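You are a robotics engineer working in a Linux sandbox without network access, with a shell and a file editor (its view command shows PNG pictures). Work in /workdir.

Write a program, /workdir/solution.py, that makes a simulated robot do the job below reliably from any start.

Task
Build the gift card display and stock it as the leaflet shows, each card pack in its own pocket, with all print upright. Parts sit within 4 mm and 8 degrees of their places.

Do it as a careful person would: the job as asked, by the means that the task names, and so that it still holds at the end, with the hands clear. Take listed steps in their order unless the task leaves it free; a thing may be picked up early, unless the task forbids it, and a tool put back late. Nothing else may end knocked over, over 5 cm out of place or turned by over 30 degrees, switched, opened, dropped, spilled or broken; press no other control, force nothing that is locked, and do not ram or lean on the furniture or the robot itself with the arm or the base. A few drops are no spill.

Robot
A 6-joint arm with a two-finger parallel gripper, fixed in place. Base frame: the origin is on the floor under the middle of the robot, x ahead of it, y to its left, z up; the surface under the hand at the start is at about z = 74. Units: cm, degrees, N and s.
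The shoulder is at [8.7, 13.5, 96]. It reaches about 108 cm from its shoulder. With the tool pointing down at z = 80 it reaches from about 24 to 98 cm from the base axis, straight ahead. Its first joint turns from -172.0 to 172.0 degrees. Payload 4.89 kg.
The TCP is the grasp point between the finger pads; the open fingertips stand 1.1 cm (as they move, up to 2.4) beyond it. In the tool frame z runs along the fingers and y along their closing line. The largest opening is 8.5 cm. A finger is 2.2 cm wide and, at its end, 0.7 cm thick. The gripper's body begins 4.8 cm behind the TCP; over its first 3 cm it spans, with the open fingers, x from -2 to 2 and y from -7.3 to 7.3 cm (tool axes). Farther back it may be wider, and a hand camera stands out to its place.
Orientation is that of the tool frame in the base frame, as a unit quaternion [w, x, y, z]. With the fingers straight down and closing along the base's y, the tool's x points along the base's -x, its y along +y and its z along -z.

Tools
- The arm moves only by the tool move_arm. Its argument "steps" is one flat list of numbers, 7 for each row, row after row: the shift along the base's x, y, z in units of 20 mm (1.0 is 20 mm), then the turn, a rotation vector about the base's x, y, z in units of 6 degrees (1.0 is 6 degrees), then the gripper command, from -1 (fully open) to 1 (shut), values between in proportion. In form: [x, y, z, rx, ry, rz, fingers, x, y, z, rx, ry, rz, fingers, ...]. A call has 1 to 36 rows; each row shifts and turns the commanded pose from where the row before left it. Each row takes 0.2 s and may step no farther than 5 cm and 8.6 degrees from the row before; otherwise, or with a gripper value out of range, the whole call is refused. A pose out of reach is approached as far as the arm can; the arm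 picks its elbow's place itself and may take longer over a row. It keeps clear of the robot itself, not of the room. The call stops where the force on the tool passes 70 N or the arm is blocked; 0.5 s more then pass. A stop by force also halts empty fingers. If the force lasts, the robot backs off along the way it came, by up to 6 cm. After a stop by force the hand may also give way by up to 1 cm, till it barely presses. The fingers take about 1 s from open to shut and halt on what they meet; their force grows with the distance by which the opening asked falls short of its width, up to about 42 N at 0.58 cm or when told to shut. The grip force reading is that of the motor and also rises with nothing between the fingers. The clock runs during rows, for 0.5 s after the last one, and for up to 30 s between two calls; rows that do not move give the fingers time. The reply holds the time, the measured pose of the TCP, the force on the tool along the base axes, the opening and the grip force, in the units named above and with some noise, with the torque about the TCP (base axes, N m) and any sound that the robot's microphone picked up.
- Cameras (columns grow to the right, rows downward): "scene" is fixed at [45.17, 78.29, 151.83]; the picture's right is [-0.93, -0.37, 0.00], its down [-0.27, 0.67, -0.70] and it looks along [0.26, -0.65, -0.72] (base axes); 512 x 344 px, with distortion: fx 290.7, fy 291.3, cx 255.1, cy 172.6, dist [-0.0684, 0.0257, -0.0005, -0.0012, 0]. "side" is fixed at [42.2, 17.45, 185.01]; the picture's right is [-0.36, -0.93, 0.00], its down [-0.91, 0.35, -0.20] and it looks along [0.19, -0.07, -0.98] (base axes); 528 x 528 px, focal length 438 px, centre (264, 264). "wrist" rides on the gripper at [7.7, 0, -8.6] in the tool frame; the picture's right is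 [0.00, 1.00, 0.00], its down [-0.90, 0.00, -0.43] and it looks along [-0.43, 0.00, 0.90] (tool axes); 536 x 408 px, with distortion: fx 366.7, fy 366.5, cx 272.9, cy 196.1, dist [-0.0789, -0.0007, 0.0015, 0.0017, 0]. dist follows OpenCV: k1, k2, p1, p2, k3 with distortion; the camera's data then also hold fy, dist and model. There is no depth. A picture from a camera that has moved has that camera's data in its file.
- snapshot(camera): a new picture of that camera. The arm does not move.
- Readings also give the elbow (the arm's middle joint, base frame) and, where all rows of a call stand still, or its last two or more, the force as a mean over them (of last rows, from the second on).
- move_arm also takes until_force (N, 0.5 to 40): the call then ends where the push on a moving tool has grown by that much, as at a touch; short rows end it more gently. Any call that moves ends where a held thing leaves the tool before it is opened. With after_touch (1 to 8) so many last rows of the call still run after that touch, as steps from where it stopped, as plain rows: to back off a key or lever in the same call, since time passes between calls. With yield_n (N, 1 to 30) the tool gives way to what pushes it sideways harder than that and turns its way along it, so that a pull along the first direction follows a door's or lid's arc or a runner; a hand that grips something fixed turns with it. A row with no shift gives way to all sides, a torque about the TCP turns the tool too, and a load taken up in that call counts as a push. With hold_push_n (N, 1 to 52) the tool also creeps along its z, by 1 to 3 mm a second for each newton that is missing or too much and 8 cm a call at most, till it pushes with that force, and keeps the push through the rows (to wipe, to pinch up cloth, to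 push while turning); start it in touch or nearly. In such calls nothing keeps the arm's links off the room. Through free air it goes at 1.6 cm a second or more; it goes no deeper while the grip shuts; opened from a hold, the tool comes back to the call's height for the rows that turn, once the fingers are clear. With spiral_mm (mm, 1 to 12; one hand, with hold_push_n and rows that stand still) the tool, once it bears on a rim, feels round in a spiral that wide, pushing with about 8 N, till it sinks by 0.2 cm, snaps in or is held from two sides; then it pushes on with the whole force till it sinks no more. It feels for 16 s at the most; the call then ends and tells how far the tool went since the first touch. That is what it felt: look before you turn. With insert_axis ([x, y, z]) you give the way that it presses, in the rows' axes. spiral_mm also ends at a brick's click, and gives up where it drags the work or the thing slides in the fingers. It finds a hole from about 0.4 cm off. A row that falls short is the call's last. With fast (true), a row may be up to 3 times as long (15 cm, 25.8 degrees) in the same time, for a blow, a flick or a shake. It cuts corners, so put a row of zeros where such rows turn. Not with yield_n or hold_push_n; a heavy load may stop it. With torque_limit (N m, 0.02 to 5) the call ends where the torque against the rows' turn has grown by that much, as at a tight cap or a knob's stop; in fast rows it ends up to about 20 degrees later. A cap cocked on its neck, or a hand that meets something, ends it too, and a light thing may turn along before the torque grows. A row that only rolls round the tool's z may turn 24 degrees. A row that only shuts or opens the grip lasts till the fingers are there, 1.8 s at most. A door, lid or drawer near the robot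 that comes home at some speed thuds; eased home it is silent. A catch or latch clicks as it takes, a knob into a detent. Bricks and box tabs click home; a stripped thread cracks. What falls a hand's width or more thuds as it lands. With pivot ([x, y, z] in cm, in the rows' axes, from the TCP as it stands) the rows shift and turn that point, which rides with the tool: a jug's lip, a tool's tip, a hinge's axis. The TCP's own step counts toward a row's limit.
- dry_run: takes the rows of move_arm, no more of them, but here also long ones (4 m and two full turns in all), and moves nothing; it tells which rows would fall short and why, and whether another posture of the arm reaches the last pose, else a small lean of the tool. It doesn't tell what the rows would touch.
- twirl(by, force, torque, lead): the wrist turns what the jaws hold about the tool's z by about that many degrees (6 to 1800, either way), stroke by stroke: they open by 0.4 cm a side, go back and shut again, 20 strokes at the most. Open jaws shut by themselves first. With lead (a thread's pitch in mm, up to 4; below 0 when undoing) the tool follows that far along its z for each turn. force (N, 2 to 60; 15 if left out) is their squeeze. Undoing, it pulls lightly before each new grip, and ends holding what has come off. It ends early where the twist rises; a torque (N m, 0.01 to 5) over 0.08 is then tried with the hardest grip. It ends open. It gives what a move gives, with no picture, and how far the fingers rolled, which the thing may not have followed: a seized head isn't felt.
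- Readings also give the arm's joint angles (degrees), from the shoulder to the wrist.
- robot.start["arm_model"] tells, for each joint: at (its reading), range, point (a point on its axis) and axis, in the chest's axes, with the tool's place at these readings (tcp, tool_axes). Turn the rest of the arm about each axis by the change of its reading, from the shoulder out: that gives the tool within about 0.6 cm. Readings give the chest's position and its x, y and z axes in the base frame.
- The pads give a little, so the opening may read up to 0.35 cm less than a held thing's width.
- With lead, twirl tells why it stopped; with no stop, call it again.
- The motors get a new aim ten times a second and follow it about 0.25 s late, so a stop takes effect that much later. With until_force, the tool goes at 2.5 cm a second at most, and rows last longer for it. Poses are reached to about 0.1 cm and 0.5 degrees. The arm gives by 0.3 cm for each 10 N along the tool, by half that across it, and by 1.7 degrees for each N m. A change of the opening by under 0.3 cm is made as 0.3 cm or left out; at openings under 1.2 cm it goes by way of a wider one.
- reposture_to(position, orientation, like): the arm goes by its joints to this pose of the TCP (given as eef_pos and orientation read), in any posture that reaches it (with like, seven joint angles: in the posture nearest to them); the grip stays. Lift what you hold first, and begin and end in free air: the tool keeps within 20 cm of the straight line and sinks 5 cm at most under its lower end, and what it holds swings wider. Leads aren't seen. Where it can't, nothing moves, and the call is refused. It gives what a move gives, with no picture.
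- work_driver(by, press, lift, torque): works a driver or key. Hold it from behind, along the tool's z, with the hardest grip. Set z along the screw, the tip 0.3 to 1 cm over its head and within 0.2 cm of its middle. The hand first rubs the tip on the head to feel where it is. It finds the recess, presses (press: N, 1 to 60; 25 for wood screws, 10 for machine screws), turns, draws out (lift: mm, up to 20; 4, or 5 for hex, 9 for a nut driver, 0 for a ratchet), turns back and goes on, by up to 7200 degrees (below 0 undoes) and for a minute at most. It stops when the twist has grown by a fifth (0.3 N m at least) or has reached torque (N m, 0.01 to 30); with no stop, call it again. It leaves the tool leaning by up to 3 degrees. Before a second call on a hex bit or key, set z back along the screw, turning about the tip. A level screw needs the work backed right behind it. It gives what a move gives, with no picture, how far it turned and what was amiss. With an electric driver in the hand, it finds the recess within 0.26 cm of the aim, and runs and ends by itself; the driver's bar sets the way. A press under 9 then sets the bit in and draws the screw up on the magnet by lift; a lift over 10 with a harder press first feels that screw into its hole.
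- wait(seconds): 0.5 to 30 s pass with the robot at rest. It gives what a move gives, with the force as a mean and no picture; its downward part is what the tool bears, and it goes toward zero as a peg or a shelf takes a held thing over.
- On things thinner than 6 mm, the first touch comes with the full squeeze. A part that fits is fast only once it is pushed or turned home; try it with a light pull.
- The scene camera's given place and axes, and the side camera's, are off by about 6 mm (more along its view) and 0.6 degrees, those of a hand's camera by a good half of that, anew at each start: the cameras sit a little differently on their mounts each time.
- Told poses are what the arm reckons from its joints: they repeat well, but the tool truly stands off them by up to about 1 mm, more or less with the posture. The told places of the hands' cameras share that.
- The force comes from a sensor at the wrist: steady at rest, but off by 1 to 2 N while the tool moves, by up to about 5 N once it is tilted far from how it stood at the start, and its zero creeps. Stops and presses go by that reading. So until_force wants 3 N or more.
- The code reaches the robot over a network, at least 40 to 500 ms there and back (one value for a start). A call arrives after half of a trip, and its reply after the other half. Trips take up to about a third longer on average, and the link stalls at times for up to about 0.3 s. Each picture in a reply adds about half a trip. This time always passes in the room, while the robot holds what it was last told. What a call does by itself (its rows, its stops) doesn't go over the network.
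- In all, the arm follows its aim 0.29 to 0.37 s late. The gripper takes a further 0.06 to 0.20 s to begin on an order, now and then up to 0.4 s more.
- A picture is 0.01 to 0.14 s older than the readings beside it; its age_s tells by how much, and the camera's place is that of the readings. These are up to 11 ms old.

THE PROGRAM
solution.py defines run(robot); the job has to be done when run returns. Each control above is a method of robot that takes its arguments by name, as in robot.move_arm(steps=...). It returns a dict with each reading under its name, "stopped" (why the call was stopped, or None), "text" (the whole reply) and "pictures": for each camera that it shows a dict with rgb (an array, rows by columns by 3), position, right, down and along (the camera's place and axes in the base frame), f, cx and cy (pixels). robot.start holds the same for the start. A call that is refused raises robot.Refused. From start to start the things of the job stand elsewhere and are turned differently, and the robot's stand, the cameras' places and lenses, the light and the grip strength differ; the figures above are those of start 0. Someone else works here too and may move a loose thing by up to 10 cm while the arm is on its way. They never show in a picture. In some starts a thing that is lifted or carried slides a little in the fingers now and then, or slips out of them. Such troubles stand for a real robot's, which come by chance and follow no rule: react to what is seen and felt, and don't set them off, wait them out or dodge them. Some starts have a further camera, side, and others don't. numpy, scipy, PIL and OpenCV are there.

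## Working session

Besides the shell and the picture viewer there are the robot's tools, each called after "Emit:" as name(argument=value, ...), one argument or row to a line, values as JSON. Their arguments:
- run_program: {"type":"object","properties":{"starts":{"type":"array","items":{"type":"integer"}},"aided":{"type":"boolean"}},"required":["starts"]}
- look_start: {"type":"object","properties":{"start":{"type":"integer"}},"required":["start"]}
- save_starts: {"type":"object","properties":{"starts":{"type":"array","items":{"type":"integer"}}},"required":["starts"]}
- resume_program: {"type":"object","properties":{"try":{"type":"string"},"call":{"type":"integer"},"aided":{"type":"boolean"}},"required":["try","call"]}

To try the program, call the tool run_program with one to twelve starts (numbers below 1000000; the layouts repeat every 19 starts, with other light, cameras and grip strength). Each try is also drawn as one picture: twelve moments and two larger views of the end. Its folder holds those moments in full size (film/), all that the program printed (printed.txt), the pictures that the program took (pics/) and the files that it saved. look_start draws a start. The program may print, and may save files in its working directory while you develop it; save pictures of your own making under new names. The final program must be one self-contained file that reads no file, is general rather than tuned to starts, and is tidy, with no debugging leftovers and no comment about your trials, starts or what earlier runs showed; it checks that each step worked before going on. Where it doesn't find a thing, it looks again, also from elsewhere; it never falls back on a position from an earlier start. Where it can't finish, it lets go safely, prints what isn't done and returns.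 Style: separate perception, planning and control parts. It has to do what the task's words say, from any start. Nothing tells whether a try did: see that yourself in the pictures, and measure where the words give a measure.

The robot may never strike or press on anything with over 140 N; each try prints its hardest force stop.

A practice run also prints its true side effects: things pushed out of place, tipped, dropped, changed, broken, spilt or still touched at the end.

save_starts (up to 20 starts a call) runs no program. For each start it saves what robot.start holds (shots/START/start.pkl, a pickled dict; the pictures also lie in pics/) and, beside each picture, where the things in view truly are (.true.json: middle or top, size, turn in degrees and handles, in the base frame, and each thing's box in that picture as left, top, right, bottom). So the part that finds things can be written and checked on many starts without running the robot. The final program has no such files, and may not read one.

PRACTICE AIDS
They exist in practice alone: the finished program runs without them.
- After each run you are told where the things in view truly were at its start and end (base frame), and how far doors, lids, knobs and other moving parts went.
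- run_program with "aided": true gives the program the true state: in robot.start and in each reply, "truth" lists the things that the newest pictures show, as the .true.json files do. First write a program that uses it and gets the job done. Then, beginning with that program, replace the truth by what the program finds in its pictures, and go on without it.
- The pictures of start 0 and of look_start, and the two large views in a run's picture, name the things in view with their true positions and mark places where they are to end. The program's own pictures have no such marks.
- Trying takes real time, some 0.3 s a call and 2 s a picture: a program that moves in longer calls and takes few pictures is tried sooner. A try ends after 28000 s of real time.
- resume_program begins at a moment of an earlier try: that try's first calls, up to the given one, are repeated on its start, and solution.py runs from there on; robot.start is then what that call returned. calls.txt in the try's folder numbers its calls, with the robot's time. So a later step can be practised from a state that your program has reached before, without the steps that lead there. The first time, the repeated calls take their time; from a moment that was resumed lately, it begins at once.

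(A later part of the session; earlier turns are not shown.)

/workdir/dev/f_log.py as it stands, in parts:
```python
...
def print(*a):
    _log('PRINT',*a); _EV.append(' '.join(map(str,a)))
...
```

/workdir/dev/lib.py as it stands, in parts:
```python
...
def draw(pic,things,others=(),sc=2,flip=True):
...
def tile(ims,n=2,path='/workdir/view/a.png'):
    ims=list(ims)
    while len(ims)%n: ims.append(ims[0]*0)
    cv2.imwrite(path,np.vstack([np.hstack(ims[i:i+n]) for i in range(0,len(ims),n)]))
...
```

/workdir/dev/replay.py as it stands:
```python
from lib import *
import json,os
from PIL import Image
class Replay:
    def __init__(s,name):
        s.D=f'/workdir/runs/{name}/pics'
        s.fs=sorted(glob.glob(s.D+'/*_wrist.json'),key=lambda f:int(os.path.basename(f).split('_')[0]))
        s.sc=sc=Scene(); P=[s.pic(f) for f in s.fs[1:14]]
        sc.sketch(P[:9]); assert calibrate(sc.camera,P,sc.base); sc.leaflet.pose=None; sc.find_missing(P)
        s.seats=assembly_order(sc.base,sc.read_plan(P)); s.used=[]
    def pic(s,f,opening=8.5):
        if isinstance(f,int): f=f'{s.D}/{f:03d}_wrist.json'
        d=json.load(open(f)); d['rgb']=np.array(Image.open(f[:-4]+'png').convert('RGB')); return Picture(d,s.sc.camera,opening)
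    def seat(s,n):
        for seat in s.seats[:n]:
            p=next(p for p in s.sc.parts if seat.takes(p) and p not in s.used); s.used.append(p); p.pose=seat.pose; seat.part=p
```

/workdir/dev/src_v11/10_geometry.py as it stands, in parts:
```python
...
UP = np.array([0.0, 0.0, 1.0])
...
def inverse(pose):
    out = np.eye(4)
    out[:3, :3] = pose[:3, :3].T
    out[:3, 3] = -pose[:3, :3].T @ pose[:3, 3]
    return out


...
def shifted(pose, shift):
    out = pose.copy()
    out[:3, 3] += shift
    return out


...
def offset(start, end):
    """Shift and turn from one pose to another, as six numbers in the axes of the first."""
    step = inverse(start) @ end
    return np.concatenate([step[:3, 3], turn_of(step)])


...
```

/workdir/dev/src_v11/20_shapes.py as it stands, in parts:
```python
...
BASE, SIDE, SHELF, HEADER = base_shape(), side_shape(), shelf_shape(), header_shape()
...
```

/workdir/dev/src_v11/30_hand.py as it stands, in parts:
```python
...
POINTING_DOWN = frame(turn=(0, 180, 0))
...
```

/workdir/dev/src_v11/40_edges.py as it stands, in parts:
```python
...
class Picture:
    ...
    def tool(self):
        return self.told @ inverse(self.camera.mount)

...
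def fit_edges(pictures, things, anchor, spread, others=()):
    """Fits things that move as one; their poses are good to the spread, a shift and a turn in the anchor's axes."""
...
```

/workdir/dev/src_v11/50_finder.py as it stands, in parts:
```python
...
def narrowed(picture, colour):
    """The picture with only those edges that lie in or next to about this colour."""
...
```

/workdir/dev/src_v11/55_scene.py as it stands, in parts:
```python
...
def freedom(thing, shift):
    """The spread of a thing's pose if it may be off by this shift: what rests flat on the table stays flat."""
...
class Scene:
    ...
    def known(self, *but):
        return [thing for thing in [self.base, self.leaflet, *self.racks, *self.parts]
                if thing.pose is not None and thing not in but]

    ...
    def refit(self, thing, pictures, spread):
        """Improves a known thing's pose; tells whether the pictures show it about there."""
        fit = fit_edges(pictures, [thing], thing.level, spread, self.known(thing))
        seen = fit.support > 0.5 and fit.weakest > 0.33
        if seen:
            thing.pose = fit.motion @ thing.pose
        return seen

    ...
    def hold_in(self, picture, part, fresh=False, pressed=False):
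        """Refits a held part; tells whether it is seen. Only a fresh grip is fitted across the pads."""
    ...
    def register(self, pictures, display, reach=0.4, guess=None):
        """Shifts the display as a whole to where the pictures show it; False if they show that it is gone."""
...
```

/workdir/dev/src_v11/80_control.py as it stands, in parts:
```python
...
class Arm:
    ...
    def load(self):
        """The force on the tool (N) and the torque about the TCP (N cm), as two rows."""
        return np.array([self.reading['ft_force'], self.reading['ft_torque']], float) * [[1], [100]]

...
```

Emit:
run_program(
  starts=[180,181,182,183,184,185,186,187,188,189],
)

```text
start 180: the program ran to its end; ended at 654 s after 353 calls; force stops 0; side effects: none; picture: runs/036_start180/film.png
truly, at the start (base frame, cm): stepped side middle [86.3, -27.2, 81.9], turned -126.0 degrees; stepped side middle [90.4, -30.2, 81.9], turned -126.0 degrees; card shelf middle [61.4, 34.7, 75.6], turned -119.0 degrees; card shelf middle [74.1, 31.3, 75.6], turned -94.0 degrees; card shelf middle [53.1, 12.5, 75.6], turned 171.0 degrees; green card pack middle [86.9, -47.2, 76.7], turned -142.0 degrees; red card pack middle [56.9, -32.4, 76.7], turned -173.0 degrees; purple card pack middle [92.1, -13.0, 76.7], turned -113.0 degrees; pink card pack middle [59.9, -23.8, 76.7], turned 146.0 degrees; orange card pack middle [95.4, 0.1, 76.7], turned -77.0 degrees; blue card pack middle [69.3, -34.6, 76.7], turned 172.0 degrees; orange strip middle [82.5, 24.5, 76.8], turned -97.0 degrees; header sign middle [86.8, 23.9, 79.8], turned -97.0 degrees; display base middle [77.5, -3.0, 75.3], turned -90.0 degrees; sign rack middle [84.8, 24.2, 75.0], turned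 -97.0 degrees
truly, at the end (base frame, cm): stepped side middle [78.3, 7.1, 82.1], turned 0.0 degrees; stepped side middle [78.3, -13.1, 82.1], turned 0.0 degrees; card shelf middle [77.6, -2.9, 82.0], turned -90.0 degrees; card shelf middle [82.4, -3.1, 85.2], turned 90.0 degrees; card shelf middle [72.8, -2.9, 78.8], turned 90.0 degrees; green card pack middle [72.8, 2.0, 81.1], turned 90.0 degrees; red card pack middle [72.8, -7.7, 81.1], turned 90.0 degrees; purple card pack middle [77.6, 1.8, 84.3], turned -90.0 degrees; pink card pack middle [77.5, -7.7, 84.3], turned 90.0 degrees; orange card pack middle [82.4, 1.8, 87.5], turned 90.0 degrees; blue card pack middle [82.4, -8.0, 87.5], turned -90.0 degrees; orange strip middle [69.1, -3.0, 77.0], turned -90.0 degrees; header sign middle [85.1, -3.0, 91.5], turned -90.0 degrees; display base middle [77.5, -3.0, 75.3], turned -90.0 degrees; sign rack middle [84.9, 24.1, 75.0], turned -97.0 degrees; side rack middle [88.3, -28.7, 75.0], turned -126.0 degrees
The display is built and stocked.

start 181: the program ran to its end; ended at 707 s after 383 calls; force stops 0; side effects: none; picture: runs/036_start181/film.png
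truly, at the start (base frame, cm): stepped side middle [76.4, -32.1, 81.9], turned -94.0 degrees; stepped side middle [81.4, -32.4, 81.9], turned -94.0 degrees; card shelf middle [49.2, 15.2, 75.6], turned -110.0 degrees; card shelf middle [63.0, 25.7, 75.6], turned -104.0 degrees; card shelf middle [72.3, 25.0, 75.6], turned -85.0 degrees; green card pack middle [76.5, -20.3, 76.7], turned 166.0 degrees; red card pack middle [66.0, -21.4, 76.7], turned -154.0 degrees; purple card pack middle [54.4, -39.7, 76.7], turned -53.0 degrees; pink card pack middle [65.3, -32.3, 76.7], turned 92.0 degrees; orange card pack middle [79.5, -47.0, 76.7], turned 123.0 degrees; blue card pack middle [54.2, -23.4, 76.7], turned 110.0 degrees; orange strip middle [79.2, 28.9, 76.8], turned -95.0 degrees; header sign middle [83.5, 28.5, 79.8], turned -95.0 degrees; display base middle [67.5, -3.0, 75.3], turned -90.0 degrees; side rack middle [78.9, -32.3, 75.0], turned -94.0 degrees
truly, at the end (base frame, cm): stepped side middle [68.3, 7.1, 82.1], turned 0.0 degrees; stepped side middle [68.3, -13.1, 82.1], turned 0.0 degrees; card shelf middle [62.8, -3.1, 78.8], turned 90.0 degrees; card shelf middle [67.5, -3.0, 82.0], turned 90.0 degrees; card shelf middle [72.4, -3.1, 85.2], turned -90.0 degrees; green card pack middle [62.8, 1.6, 81.1], turned -90.0 degrees; red card pack middle [62.8, -8.0, 81.1], turned -90.0 degrees; purple card pack middle [67.6, 1.8, 84.3], turned -90.0 degrees; pink card pack middle [67.6, -7.8, 84.3], turned 90.0 degrees; orange card pack middle [72.4, 1.8, 87.5], turned 90.0 degrees; blue card pack middle [72.4, -8.0, 87.5], turned -90.0 degrees; orange strip middle [59.1, -3.0, 77.0], turned -90.0 degrees; header sign middle [75.2, -3.1, 91.5],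 turned -90.0 degrees; display base middle [67.5, -3.0, 75.3], turned -90.0 degrees
Looking again, as the arm stopped on its way: stopped in row 5: the held thing left the tool; the commanded pose is now the measured one.
Looking again, as the arm stopped on its way: stopped in row 9: the held thing left the tool; the commanded pose is now the measured one.
The display is built and stocked.

start 182: the program ran to its end; ended at 1123 s after 527 calls; force stops 0; side effects: none; picture: runs/036_start182/film.png
truly, at the start (base frame, cm): stepped side middle [75.7, -30.2, 81.9], turned -115.0 degrees; stepped side middle [80.3, -32.3, 81.9], turned -115.0 degrees; card shelf middle [47.2, 3.8, 75.6], turned 100.0 degrees; card shelf middle [59.2, 26.5, 75.6], turned -102.0 degrees; card shelf middle [68.3, 30.1, 75.6], turned -83.0 degrees; green card pack middle [68.5, -33.7, 76.7], turned 97.0 degrees; red card pack middle [59.1, -38.0, 76.7], turned -166.0 degrees; purple card pack middle [54.1, -21.0, 76.7], turned 0.0 degrees; pink card pack middle [41.7, -31.0, 76.7], turned 52.0 degrees; orange card pack middle [93.9, -32.6, 76.7], turned 35.0 degrees; blue card pack middle [68.8, -19.5, 76.7], turned 12.0 degrees; orange strip middle [79.0, 26.9, 76.8], turned -76.0 degrees; header sign middle [83.2, 27.9, 79.8], turned -76.0 degrees; display base middle [67.5, -3.0, 75.3], turned -90.0 degrees; side rack middle [78.0, -31.3, 75.0], turned -115.0 degrees
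truly, at the end (base frame, cm): stepped side middle [68.3, 7.1, 82.1], turned 0.0 degrees; stepped side middle [68.3, -13.1, 82.1], turned 0.0 degrees; card shelf middle [62.7, -2.9, 78.8], turned 90.0 degrees; card shelf middle [67.5, -3.0, 82.0], turned 90.0 degrees; card shelf middle [72.4, -3.0, 85.2], turned -90.0 degrees; green card pack middle [62.7, 1.9, 81.1], turned -91.0 degrees; red card pack middle [62.8, -7.6, 81.1], turned 90.0 degrees; purple card pack middle [67.5, 1.9, 84.3], turned -90.0 degrees; pink card pack middle [67.6, -7.7, 84.3], turned -90.0 degrees; orange card pack middle [72.4, 1.9, 87.5], turned -90.0 degrees; blue card pack middle [72.4, -7.7, 87.5], turned -90.0 degrees; orange strip middle [59.1, -3.0, 77.0], turned -90.0 degrees; header sign middle [75.1, -3.0, 91.5], turned -90.0 degrees; display base middle [67.5, -3.0, 75.3], turned -90.0 degrees; side rack middle [77.2, -29.1, 75.0], turned -114.0 degrees
Looking again, as the shelf has moved.
Looking again, as the arm stopped on its way: stopped in row 13: the held thing left the tool; the commanded pose is now the measured one.
Looking again, as the fingers met something at the green pack.
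Looking again, as the fingers met something at the green pack.
Looking again, as the fingers met something at the green pack.
Looking again, as the fingers met something at the green pack.
Looking again, as the fingers met something at the green pack.
Looking again, as the fingers met something at the green pack.
Looking again, as the fingers met something at the green pack.
The display is built and stocked.

start 183: the program ran to its end; ended at 720 s after 365 calls; force stops 0; side effects: none; picture: runs/036_start183/film.png
truly, at the start (base frame, cm): stepped side middle [89.7, -25.4, 81.9], turned -94.0 degrees; stepped side middle [94.6, -25.8, 81.9], turned -94.0 degrees; card shelf middle [55.8, 19.3, 75.6], turned -70.0 degrees; card shelf middle [72.6, 28.7, 75.6], turned -84.0 degrees; card shelf middle [81.6, 30.9, 75.6], turned -88.0 degrees; green card pack middle [73.3, -29.3, 76.7], turned -40.0 degrees; red card pack middle [55.3, -35.1, 76.7], turned -72.0 degrees; purple card pack middle [93.9, -8.1, 76.7], turned 64.0 degrees; pink card pack middle [65.8, -30.2, 76.7], turned -97.0 degrees; orange card pack middle [76.1, -22.4, 76.7], turned -177.0 degrees; blue card pack middle [56.6, -16.9, 76.7], turned 19.0 degrees; orange strip middle [89.7, 33.5, 76.8], turned -89.0 degrees; header sign middle [94.0, 33.6, 79.8], turned -89.0 degrees
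truly, at the end (base frame, cm): stepped side middle [78.3, 12.1, 82.1], turned 0.0 degrees; stepped side middle [78.3, -8.1, 82.1], turned 0.0 degrees; card shelf middle [72.8, 2.1, 78.8], turned 90.0 degrees; card shelf middle [77.6, 2.1, 82.0], turned 90.0 degrees; card shelf middle [82.3, 2.0, 85.2], turned -90.0 degrees; green card pack middle [72.8, 6.9, 81.1], turned -90.0 degrees; red card pack middle [72.8, -2.7, 81.1], turned -90.0 degrees; purple card pack middle [77.6, 7.0, 84.3], turned -90.0 degrees; pink card pack middle [77.6, -2.7, 84.3], turned 90.0 degrees; orange card pack middle [82.3, 6.8, 87.5], turned 90.0 degrees; blue card pack middle [82.4, -2.8, 87.5], turned -90.0 degrees; orange strip middle [69.1, 1.9, 77.0], turned -90.0 degrees; header sign middle [84.9, 1.9, 91.5], turned -90.0 degrees; display base middle [77.5, 2.0, 75.3], turned -90.0 degrees
Looking again, as the shelf has moved.
The display is built and stocked.

start 184: the program ran to its end; ended at 1277 s after 573 calls; force stops 0; side effects: none; picture: runs/036_start184/film.png
truly, at the start (base frame, cm): stepped side middle [86.4, -21.1, 81.9], turned -94.0 degrees; stepped side middle [91.3, -21.5, 81.9], turned -94.0 degrees; card shelf middle [54.4, 31.4, 75.6], turned -156.0 degrees; card shelf middle [69.5, 45.5, 75.6], turned -85.0 degrees; card shelf middle [77.2, 36.1, 75.6], turned -84.0 degrees; green card pack middle [77.4, -18.0, 76.7], turned -106.0 degrees; red card pack middle [49.5, 0.5, 76.7], turned -95.0 degrees; purple card pack middle [59.7, 1.5, 76.7], turned 98.0 degrees; pink card pack middle [77.8, -10.4, 76.7], turned 179.0 degrees; orange card pack middle [93.2, -36.6, 76.7], turned -141.0 degrees; blue card pack middle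 [70.1, -25.7, 76.7], turned -15.0 degrees; orange strip middle [88.2, 35.9, 76.8], turned -101.0 degrees; header sign middle [92.4, 35.1, 79.8], turned -101.0 degrees
truly, at the end (base frame, cm): stepped side middle [78.3, 17.2, 82.1], turned 0.0 degrees; stepped side middle [78.3, -3.2, 82.1], turned 0.0 degrees; card shelf middle [72.8, 7.1, 78.8], turned -90.0 degrees; card shelf middle [77.5, 7.0, 82.0], turned 90.0 degrees; card shelf middle [82.3, 7.0, 85.2], turned 90.0 degrees; green card pack middle [72.8, 11.9, 81.1], turned 90.0 degrees; red card pack middle [72.8, 2.3, 81.1], turned 90.0 degrees; purple card pack middle [77.5, 11.8, 84.3], turned 90.0 degrees; pink card pack middle [77.6, 2.3, 84.3], turned 90.0 degrees; orange card pack middle [82.4, 11.7, 87.5], turned -90.0 degrees; blue card pack middle [82.3, 2.2, 87.5], turned -90.0 degrees; orange strip middle [69.1, 6.9, 77.0], turned -90.0 degrees; header sign middle [85.0, 4.3, 89.3], turned -89.0 degrees; display base middle [77.5, 7.0, 75.3], turned -90.0 degrees
Looking again, as the green pack has slipped out.
Looking again, as the header did not go in.
Looking again, as no grasp is found for the header.
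Looking again, as no grasp is found for the header.
Looking again, as no grasp is found for the header.
Looking again, as no grasp is found for the header.
Stopped, as all attempts are used up. Not done: header.

start 185: the program ran to its end; ended at 649 s after 350 calls; force stops 0; side effects: none; picture: runs/036_start185/film.png
truly, at the start (base frame, cm): stepped side middle [80.0, -36.1, 81.9], turned -64.0 degrees; stepped side middle [84.5, -33.9, 81.9], turned -64.0 degrees; card shelf middle [44.8, 11.5, 75.6], turned -123.0 degrees; card shelf middle [64.6, 28.9, 75.6], turned -69.0 degrees; card shelf middle [87.8, 1.8, 75.6], turned 91.0 degrees; green card pack middle [41.8, -28.6, 76.7], turned 46.0 degrees; red card pack middle [56.8, -22.5, 76.7], turned -110.0 degrees; purple card pack middle [42.3, -11.2, 76.7], turned -60.0 degrees; pink card pack middle [70.5, -47.0, 76.7], turned -84.0 degrees; orange card pack middle [70.2, -23.8, 76.7], turned 98.0 degrees; blue card pack middle [59.0, -45.4, 76.7], turned 87.0 degrees; orange strip middle [82.7, 28.6, 76.8], turned -89.0 degrees; header sign middle [87.0, 28.7, 79.8], turned -89.0 degrees
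truly, at the end (base frame, cm): stepped side middle [68.3, 7.1, 82.1], turned 0.0 degrees; stepped side middle [68.3, -13.1, 82.1], turned 0.0 degrees; card shelf middle [62.8, -3.1, 78.8], turned 90.0 degrees; card shelf middle [67.6, -3.0, 82.0], turned -90.0 degrees; card shelf middle [72.4, -3.0, 85.2], turned 90.0 degrees; green card pack middle [62.8, 1.8, 81.1], turned -90.0 degrees; red card pack middle [62.8, -7.8, 81.1], turned 90.0 degrees; purple card pack middle [67.6, 1.9, 84.3], turned -90.0 degrees; pink card pack middle [67.6, -7.7, 84.3], turned -90.0 degrees; orange card pack middle [72.3, 1.9, 87.5], turned 90.0 degrees; blue card pack middle [72.3, -7.8, 87.5], turned -90.0 degrees; orange strip middle [59.1, -3.0, 77.0], turned -90.0 degrees; header sign middle [75.0, -3.0, 91.5], turned -90.0 degrees; display base middle [67.5, -3.0, 75.3], turned -90.0 degrees
The display is built and stocked.

start 186: the program ran to its end; ended at 782 s after 436 calls; force stops 0; side effects: none; picture: runs/036_start186/film.png
truly, at the start (base frame, cm): stepped side middle [75.5, -21.9, 81.9], turned -63.0 degrees; stepped side middle [80.0, -19.6, 81.9], turned -63.0 degrees; card shelf middle [49.0, 20.9, 75.6], turned -138.0 degrees; card shelf middle [68.2, 29.1, 75.6], turned -105.0 degrees; card shelf middle [76.4, 32.2, 75.6], turned -85.0 degrees; green card pack middle [53.7, -6.4, 76.7], turned -112.0 degrees; red card pack middle [61.4, -17.3, 76.7], turned -63.0 degrees; purple card pack middle [64.2, -45.5, 76.7], turned 105.0 degrees; pink card pack middle [88.1, 2.5, 76.7], turned 107.0 degrees; orange card pack middle [49.0, -16.2, 76.7], turned 16.0 degrees; blue card pack middle [55.7, -25.5, 76.7], turned 165.0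 degrees; orange strip middle [83.8, 34.8, 76.8], turned -92.0 degrees; header sign middle [88.1, 34.7, 79.8], turned -92.0 degrees
truly, at the end (base frame, cm): stepped side middle [73.3, 12.1, 82.1], turned 0.0 degrees; stepped side middle [73.3, -8.1, 82.1], turned 0.0 degrees; card shelf middle [67.8, 1.9, 78.8], turned 90.0 degrees; card shelf middle [72.6, 2.0, 82.0], turned -90.0 degrees; card shelf middle [77.3, 2.0, 85.2], turned 90.0 degrees; green card pack middle [67.8, 6.7, 81.1], turned -90.0 degrees; red card pack middle [67.8, -3.0, 81.1], turned 90.0 degrees; purple card pack middle [72.6, 6.9, 84.3], turned 90.0 degrees; pink card pack middle [72.6, -2.8, 84.3], turned -90.0 degrees; orange card pack middle [77.4, 6.8, 87.5], turned 90.0 degrees; blue card pack middle [77.3, -2.9, 87.5], turned -90.0 degrees; orange strip middle [64.1, 2.0, 77.0], turned -90.0 degrees; header sign middle [79.9, 1.9, 91.5], turned -90.0 degrees; display base middle [72.5, 2.0, 75.3], turned -90.0 degrees; side rack middle [77.7, -20.8, 75.0], turned -63.0 degrees
Looking again, as the arm stopped on its way: stopped in row 6: the held thing left the tool; the commanded pose is now the measured one.
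Looking again, as the arm stopped on its way: stopped in row 7: the held thing left the tool; the commanded pose is now the measured one.
Looking again, as the arm stopped on its way: stopped in row 14: the held thing left the tool; the commanded pose is now the measured one.
The display is built and stocked.

start 187: the program ran to its end; ended at 668 s after 355 calls; force stops 0; side effects: none; picture: runs/036_start187/film.png
truly, at the start (base frame, cm): stepped side middle [80.8, -22.7, 81.9], turned -103.0 degrees; stepped side middle [85.7, -23.8, 81.9], turned -103.0 degrees; card shelf middle [62.4, 48.0, 75.6], turned 111.0 degrees; card shelf middle [58.2, 23.1, 75.6], turned -90.0 degrees; card shelf middle [75.9, 33.2, 75.6], turned 84.0 degrees; green card pack middle [64.3, -25.6, 76.7], turned 78.0 degrees; red card pack middle [55.6, -10.9, 76.7], turned 99.0 degrees; purple card pack middle [47.3, -13.0, 76.7], turned 163.0 degrees; pink card pack middle [72.1, -32.1, 76.7], turned -52.0 degrees; orange card pack middle [86.2, 5.8, 76.7], turned -77.0 degrees; blue card pack middle [72.1, -12.6, 76.7], turned 59.0 degrees; orange strip middle [87.1, 39.0, 76.8], turned -88.0 degrees; header sign middle [91.4, 39.1, 79.8], turned -88.0 degrees
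truly, at the end (base frame, cm): stepped side middle [73.3, 17.1, 82.1], turned 0.0 degrees; stepped side middle [73.3, -3.1, 82.1], turned 0.0 degrees; card shelf middle [72.6, 6.9, 82.0], turned -90.0 degrees; card shelf middle [67.8, 7.0, 78.8], turned 90.0 degrees; card shelf middle [77.4, 7.0, 85.2], turned 90.0 degrees; green card pack middle [67.8, 11.7, 81.1], turned 90.0 degrees; red card pack middle [67.8, 2.1, 81.1], turned -90.0 degrees; purple card pack middle [72.6, 11.6, 84.3], turned -90.0 degrees; pink card pack middle [72.6, 2.0, 84.3], turned 90.0 degrees; orange card pack middle [77.4, 11.7, 87.5], turned 90.0 degrees; blue card pack middle [77.4, 2.0, 87.5], turned 90.0 degrees; orange strip middle [64.1, 6.9, 77.0], turned -90.0 degrees; header sign middle [80.1, 6.9, 91.5], turned -90.0 degrees; display base middle [72.5, 7.0, 75.3], turned -90.0 degrees
The display is built and stocked.

start 188: the program ran to its end; ended at 689 s after 341 calls; force stops 0; side effects: none; picture: runs/036_start188/film.png
truly, at the start (base frame, cm): stepped side middle [77.0, -41.9, 81.9], turned -108.0 degrees; stepped side middle [81.8, -43.5, 81.9], turned -108.0 degrees; card shelf middle [46.5, 10.4, 75.6], turned 94.0 degrees; card shelf middle [58.0, 16.9, 75.6], turned -95.0 degrees; card shelf middle [66.3, 16.3, 75.6], turned -101.0 degrees; green card pack middle [63.3, -33.4, 76.7], turned 148.0 degrees; red card pack middle [80.5, -3.2, 76.7], turned -89.0 degrees; purple card pack middle [41.9, -36.3, 76.7], turned -90.0 degrees; pink card pack middle [78.4, -26.8, 76.7], turned -171.0 degrees; orange card pack middle [46.0, -24.0, 76.7], turned 126.0 degrees; blue card pack middle [74.2, -56.0, 76.7], turned -175.0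 degrees; orange strip middle [74.5, 19.9, 76.8], turned -85.0 degrees; header sign middle [78.8, 20.3, 79.8], turned -85.0 degrees; display base middle [62.5, -13.0, 75.3], turned -90.0 degrees
truly, at the end (base frame, cm): stepped side middle [63.3, -2.9, 82.1], turned 0.0 degrees; stepped side middle [63.3, -23.1, 82.1], turned 0.0 degrees; card shelf middle [57.8, -13.0, 78.8], turned -90.0 degrees; card shelf middle [62.6, -13.0, 82.0], turned -90.0 degrees; card shelf middle [67.4, -13.0, 85.2], turned -90.0 degrees; green card pack middle [57.8, -8.3, 81.1], turned -90.0 degrees; red card pack middle [57.8, -17.9, 81.1], turned 90.0 degrees; purple card pack middle [62.7, -8.2, 84.3], turned 90.0 degrees; pink card pack middle [62.7, -17.8, 84.3], turned -90.0 degrees; orange card pack middle [67.4, -8.2, 87.5], turned -90.0 degrees; blue card pack middle [67.4, -17.9, 87.5], turned -90.0 degrees; orange strip middle [54.1, -13.0, 77.0], turned -90.0 degrees; header sign middle [70.1, -13.0, 91.5], turned -90.0 degrees; display base middle [62.5, -13.0, 75.3], turned -90.0 degrees
The display is built and stocked.

start 189: the program ran to its end; ended at 627 s after 338 calls; force stops 0; side effects: none; picture: runs/036_start189/film.png
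truly, at the start (base frame, cm): stepped side middle [79.1, -19.6, 81.9], turned -106.0 degrees; stepped side middle [83.9, -20.9, 81.9], turned -106.0 degrees; card shelf middle [49.4, 5.9, 75.6], turned -70.0 degrees; card shelf middle [55.9, 45.9, 75.6], turned 66.0 degrees; card shelf middle [67.1, 32.6, 75.6], turned -103.0 degrees; green card pack middle [47.0, -8.7, 76.7], turned 13.0 degrees; red card pack middle [65.4, -29.0, 76.7], turned 167.0 degrees; purple card pack middle [82.5, 5.8, 76.7], turned -124.0 degrees; pink card pack middle [69.0, -21.1, 76.7], turned -171.0 degrees; orange card pack middle [58.0, -11.5, 76.7], turned 177.0 degrees; blue card pack middle [45.9, -15.9, 76.7], turned 178.0 degrees; orange strip middle [80.6, 39.2, 76.8], turned -102.0 degrees; header sign middle [84.8, 38.3, 79.8], turned -102.0 degrees; display base middle [67.5, 7.0, 75.3], turned -90.0 degrees; side rack middle [81.5, -20.2, 75.0], turned -106.0 degrees
truly, at the end (base frame, cm): stepped side middle [68.3, 17.1, 82.1], turned 0.0 degrees; stepped side middle [68.3, -3.1, 82.1], turned 0.0 degrees; card shelf middle [62.8, 6.9, 78.8], turned -90.0 degrees; card shelf middle [67.6, 7.1, 82.0], turned 90.0 degrees; card shelf middle [72.4, 7.0, 85.2], turned 90.0 degrees; green card pack middle [62.8, 11.7, 81.1], turned 90.0 degrees; red card pack middle [62.8, 2.1, 81.1], turned -90.0 degrees; purple card pack middle [67.6, 11.9, 84.3], turned -90.0 degrees; pink card pack middle [67.6, 2.3, 84.3], turned -90.0 degrees; orange card pack middle [72.4, 11.9, 87.5], turned 90.0 degrees; blue card pack middle [72.5, 2.2, 87.5], turned -90.0 degrees; orange strip middle [59.1, 7.0, 77.0], turned -90.0 degrees; header sign middle [75.1, 7.1, 91.5], turned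 -90.0 degrees; display base middle [67.5, 7.0, 75.3], turned -90.0 degrees
The display is built and stocked.
```

```bash
cd /workdir/runs/036_start184 && ls pics | grep png | sort -n | cut -d_ -f1 | tr '\n' ' '; echo; cat printed.txt; cd /workdir/dev; python - <<'E'
import json,glob,os
for f in sorted(glob.glob('/workdir/runs/036_start184/pics/*_wrist.json'),key=lambda f:int(os.path.basename(f).split('_')[0]))[95:165]:
    d=json.load(open(f)); print(os.path.basename(f)[:3],d['position'],[round(v,2) for v in d['along']],end=' | ')
E
```

```text
000 000 000 002 005 007 010 012 015 018 020 023 026 029 032 035 038 042 047 050 053 057 065 067 071 076 079 081 086 093 095 099 104 106 110 113 121 123 126 131 135 137 140 148 150 153 158 161 164 171 178 180 184 188 190 194 197 203 206 209 213 216 219 222 228 231 234 238 240 245 248 254 257 260 264 266 271 278 284 287 290 294 297 299 307 309 311 313 316 318 320 322 325 329 333 335 338 344 346 350 354 356 358 362 364 370 373 377 381 385 389 396 401 405 409 413 417 424 430 439 441 443 446 450 452 454 456 459 461 463 465 467 469 471 473 475 478 480 482 484 486 488 490 492 494 496 498 501 503 505 507 511 513 515 517 520 522 524 526 528 530 532 534 536 540 543 545 547 549 551 553 555 557 559 561 563 565 570 572 574 576 578 580 582 584 586 588 590 593 595 597 600 604 606 610 616 623 625 627 629 
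Looking again, as the green pack has slipped out.
Looking again, as the header did not go in.
Looking again, as no grasp is found for the header.
Looking again, as no grasp is found for the header.
Looking again, as no grasp is found for the header.
Looking again, as no grasp is found for the header.
Stopped, as all attempts are used up. Not done: header.
344 [51.18, 4.63, 105.28] [0.7, -0.01, -0.71] | 346 [89.0, 22.52, 101.18] [0.12, 0.41, -0.9] | 350 [89.05, 22.49, 97.13] [0.13, 0.41, -0.9] | 354 [89.28, 22.55, 95.42] [0.13, 0.41, -0.9] | 356 [85.12, -3.05, 112.54] [-0.01, 0.18, -0.98] | 358 [85.03, -3.07, 111.32] [-0.0, 0.17, -0.98] | 362 [85.08, -3.16, 108.79] [-0.0, 0.19, -0.98] | 364 [85.06, -3.22, 113.66] [-0.0, 0.19, -0.98] | 370 [85.04, -4.74, 109.92] [-0.0, 0.32, -0.95] | 373 [85.05, -4.62, 108.13] [0.0, 0.32, -0.95] | 377 [85.12, -4.51, 107.97] [-0.0, 0.32, -0.95] | 381 [85.17, -4.39, 107.96] [-0.0, 0.32, -0.95] | 385 [85.1, -4.17, 107.96] [0.0, 0.31, -0.95] | 389 [85.15, -4.03, 110.79] [-0.01, 0.32, -0.95] | 396 [84.96, -4.81, 110.0] [-0.0, 0.3, -0.95] | 401 [85.1, -4.68, 108.18] [0.0, 0.3, -0.96] | 405 [85.16, -4.63, 108.14] [0.0, 0.3, -0.95] | 409 [85.13, -4.48, 108.15] [0.0, 0.3, -0.95] | 413 [85.08, -4.27, 108.1] [0.0, 0.3, -0.96] | 417 [85.08, -4.3, 110.77] [0.0, 0.3, -0.95] | 424 [84.91, -5.03, 110.0] [0.0, 0.3, -0.95] | 430 [84.77, -4.85, 108.07] [0.01, 0.3, -0.95] | 439 [53.56, 6.84, 103.42] [0.71, -0.0, -0.71] | 441 [81.4, -12.75, 113.08] [0.08, 0.46, -0.88] | 443 [65.2, 5.02, 113.02] [0.47, 0.03, -0.88] | 446 [78.14, 25.21, 113.04] [0.16, -0.44, -0.88] | 450 [53.36, 6.8, 103.34] [0.71, 0.0, -0.71] | 452 [82.61, -14.33, 113.11] [0.1, 0.46, -0.88] | 454 [66.87, 3.85, 113.14] [0.47, 0.03, -0.88] | 456 [80.23, 23.64, 113.02] [0.15, -0.44, -0.88] | 459 [33.55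, -0.97, 135.11] [0.18, -0.02, -0.98] | 461 [39.26, 29.19, 134.71] [0.14, 0.15, -0.98] | 463 [69.48, 19.58, 126.01] [0.16, 0.34, -0.93] | 465 [56.29, 14.08, 123.6] [0.53, -0.0, -0.85] | 467 [57.34, -6.29, 123.52] [0.51, -0.14, -0.85] | 469 [57.29, 38.4, 124.17] [0.13, -0.36, -0.93] | 471 [69.16, -21.02, 126.13] [0.13, -0.35, -0.93] | 473 [38.83, -31.76, 134.67] [0.11, -0.17, -0.98] | 475 [55.34, -46.38, 124.14] [0.13, 0.36, -0.93] | 478 [42.49, -16.26, 128.25] [-0.04, -0.25, -0.97] | 480 [49.2, -29.5, 123.72] [0.39, -0.27, -0.88] | 482 [66.31, 7.14, 123.2] [0.11, -0.4, -0.91] | 484 [54.21, -0.06, 121.55] [0.62, -0.0, -0.78] | 486 [66.25, -7.09, 123.13] [0.11, 0.4, -0.91] | 488 [46.99, 33.31, 123.7] [0.42, 0.2, -0.88] | 490 [42.52, 16.19, 128.13] [-0.05, 0.26, -0.97] | 492 [37.87, -13.8, 125.49] [0.16, 0.26, -0.95] | 494 [57.81, -6.97, 106.36] [0.58, 0.41, -0.71] | 496 [57.65, 20.58, 106.41] [0.58, -0.4, -0.71] | 498 [53.36, 6.89, 106.34] [0.71, -0.0, -0.71] | 501 [53.36, 7.0, 103.39] [0.71, -0.01, -0.71] | 503 [74.14, -12.67, 113.08] [0.07, 0.46, -0.88] | 505 [57.89, 5.07, 113.17] [0.46, 0.04, -0.89] | 507 [70.46, 25.28, 113.12] [0.16, -0.44, -0.88] | 511 [53.34, 6.95, 103.28] [0.71, -0.0, -0.7] | 513 [82.4, -13.8, 113.09] [0.09, 0.46, -0.88] | 515 [66.59, 4.16, 113.05] [0.47, 0.03, -0.88] | 517 [79.75, 24.16, 113.14] [0.15, -0.44, -0.88] | 520 [33.63, -1.21, 135.03] [0.17, -0.02, -0.98] | 522 [39.23, 29.16, 134.77] [0.14, 0.15, -0.98] | 524 [69.47, 19.6, 126.0] [0.16, 0.34, -0.93] | 526 [56.39, 14.06, 123.6] [0.53, -0.0, -0.85] | 528 [57.38, -6.36, 123.46] [0.52, -0.14, -0.85] | 530 [57.3, 38.43, 124.24] [0.13, -0.35, -0.93] | 532 [69.14, -21.17, 125.96] [0.13, -0.35, -0.93] | 534 [38.97, -31.77, 134.81] [0.11, -0.17, -0.98] | 536 [55.43, -46.24, 124.13] [0.13, 0.35, -0.93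] | 540 [53.3, 6.93, 103.34] [0.71, -0.0, -0.71] | 543 [81.19, -13.59, 113.09] [0.1, 0.46, -0.88] | 545 [65.4, 4.32, 113.13] [0.47, 0.04, -0.88] | 
```

View /workdir/runs/036_start184/film.png

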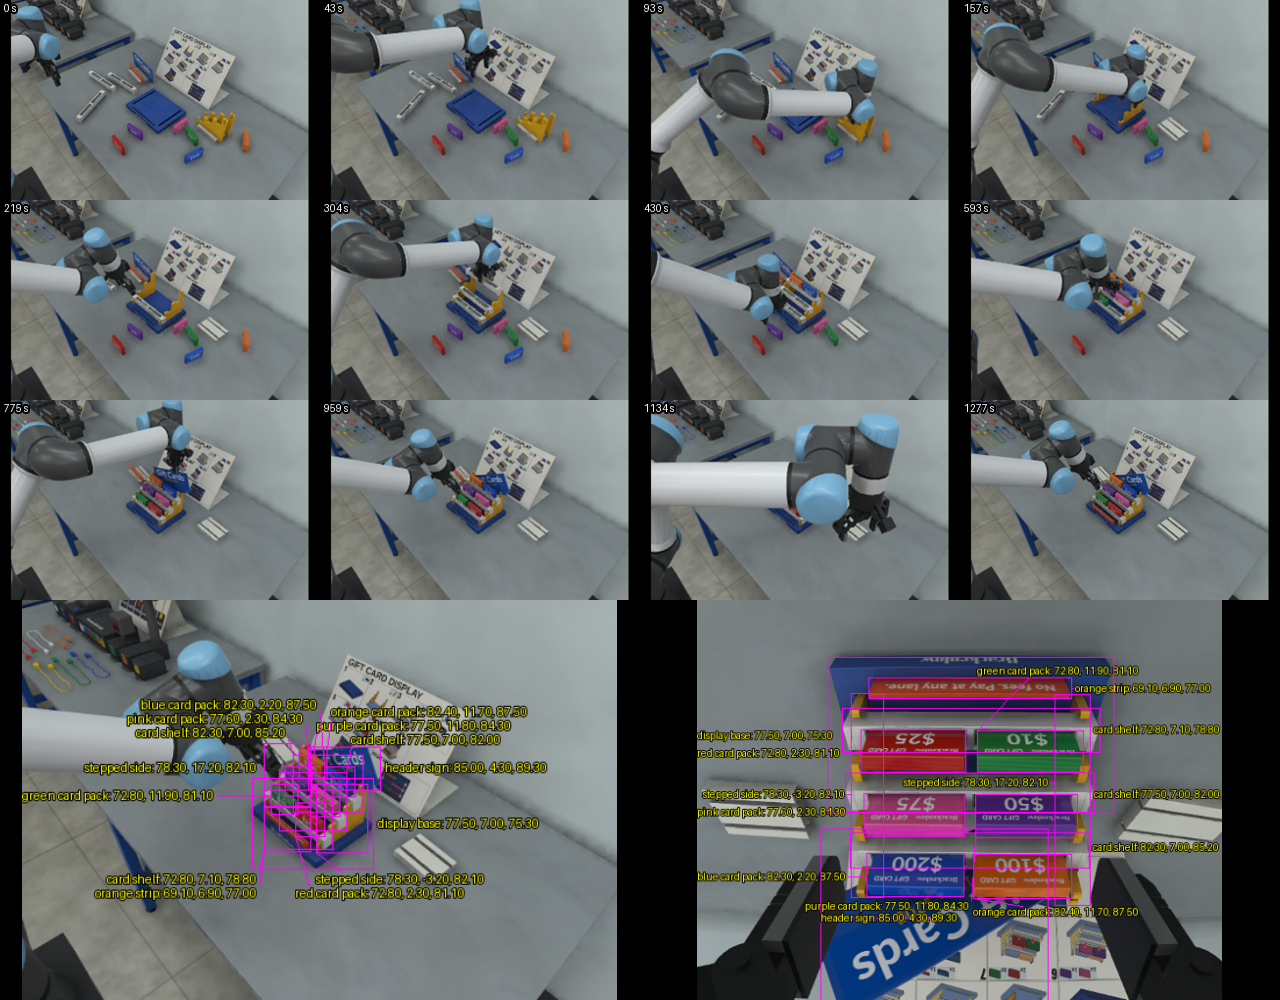

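```bash
cd /workdir/dev && cat > t47.py <<'E'
from replay import *
import time
R=Replay('036_start184'); R.seat(11); sc=R.sc; seat=R.seats[11]
h=next(p for p in sc.parts if p.shape is HEADER)
print(sc.register([R.pic(344)],[sc.base]+R.used))
print(sc.refit(h,[R.pic(346)],freedom(h,0.8)), sc.refit(h,[R.pic(350,2.4)],freedom(h,0.5)))
p=R.pic(354,0.4); g=R.pic(350,2.4)
sub=[]
h.pose=shifted(h.pose,float(sys.argv[1])*UP); b=h.pose; print(sc.hold_in(p,h,fresh=True),offset(b,h.pose),round(fit_edges([narrowed(p,'blue')],[h],h.pose,(0.01,)*6,sc.known(h)).merit,2))
hold=inverse(p.tool)@h.pose; print(offset(POINTING_DOWN,hold)); ims=[draw(p,[h],sc=1)]
for n,pr in ((356,0),(358,0),(362,1),(364,0),(370,0),(373,1),(377,1),(381,1),(385,1),(389,0),(396,0),(401,1),(405,1),(409,1),(413,1),(417,0),(424,0),(430,1)):
    p=R.pic(n,0.4); h.pose=b=p.tool@hold; t=time.time()
    s=sc.hold_in(p,h,pressed=bool(pr)); f=fit_edges([narrowed(p,'blue')],[h],h.pose,(0.01,)*6,sc.known(h))
    print(n,s,offset(b,h.pose),'seat',offset(seat.pose,h.pose),round(f.merit,2),round(f.expected)); hold=inverse(p.tool)@h.pose
    if n in (356,358,362,364,370,373,396,430): ims.append(draw(p,[h],sc=1))
tile(ims,3)
E
OMP_NUM_THREADS=1 python t47.py 1.9
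```

```text
True
True True
True [-2.199  0.012  1.75   0.122 15.759  0.008] 1.27
[   7.346    0.033   -8.664   24.742   -0.089 -178.063]
356 True [-0.007 -0.001 -0.015 -0.001 -0.011 -0.015] seat [ 0.057 -0.016  5.62  -0.257  0.519  0.22 ] 1.16 21
358 True [ 0.244  0.003 -0.232 -0.008 -1.568 -0.001] seat [ 0.394 -0.001  4.129  0.004 -1.26   0.202] 1.34 16
362 True [ 1.206 -0.    -0.562 -0.03  -7.371  0.006] seat [ 1.292  0.022  1.228 -0.066 -7.542  0.286] 1.37 19
364 True [ 0.005  0.     0.004 -0.    -0.009 -0.003] seat [ 1.373 -0.011  6.098 -0.09  -7.579  0.278] 1.31 19
370 True [ 0.005  0.002  0.    -0.001 -0.019  0.002] seat [ 0.053  0.028  3.763 -0.126  0.277 -0.071] 1.37 19
373 True [-0.288  0.002  0.116  0.003  0.835 -0.001] seat [-0.22   0.13   2.009  0.234  0.717  0.109] 1.26 19
377 True [-0.14   0.002  0.085  0.001  0.401  0.002] seat [-0.577  0.075  2.002 -0.118  1.431  0.128] 1.23 18
381 True [-0.009  0.001  0.007 -0.     0.018  0.001] seat [-0.653  0.115  1.967 -0.155  1.294  0.122] 1.22 18
385 True [-0.008  0.003  0.006 -0.002  0.018  0.004] seat [-0.762  0.117  1.902  0.058  0.968  0.153] 1.19 18
389 True [-0.011  0.006  0.004 -0.004  0.028  0.012] seat [-1.01   0.029  4.797 -0.35   1.288  0.171] 1.19 18
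396 True [-0.007 -0.002  0.002  0.002  0.024 -0.009] seat [ 0.102  0.005  3.805 -0.115  0.333 -0.267] 1.18 18
401 True [-0.013  0.003  0.002 -0.002  0.014  0.004] seat [ 0.097  0.242  1.907  0.121 -0.054 -0.311] 1.04 18
405 True [-0.009 -0.004  0.004  0.003  0.008 -0.006] seat [-0.037  0.284  1.915  0.082  0.17  -0.323] 0.9 18
409 True [-0.008 -0.008  0.003  0.005  0.002 -0.011] seat [-0.193  0.196  1.927  0.047  0.165 -0.152] 1.12 18
413 True [-0.008 -0.006  0.003  0.004  0.025 -0.011] seat [-0.33   0.167  1.833  0.214 -0.045 -0.016] 1.2 18
417 True [-0.009 -0.005  0.004  0.003  0.039 -0.008] seat [-0.48   0.2    4.608  0.088  0.496 -0.443] 1.25 18
424 True [-0.01  -0.001  0.007  0.001  0.049 -0.003] seat [ 0.242  0.022  3.843  0.071  0.535 -0.443] 1.21 18
430 True [ 0.783  0.    -0.424 -0.02  -5.398  0.006] seat [ 0.866 -0.061  1.467  0.284 -4.939 -0.308] 0.91 18
```

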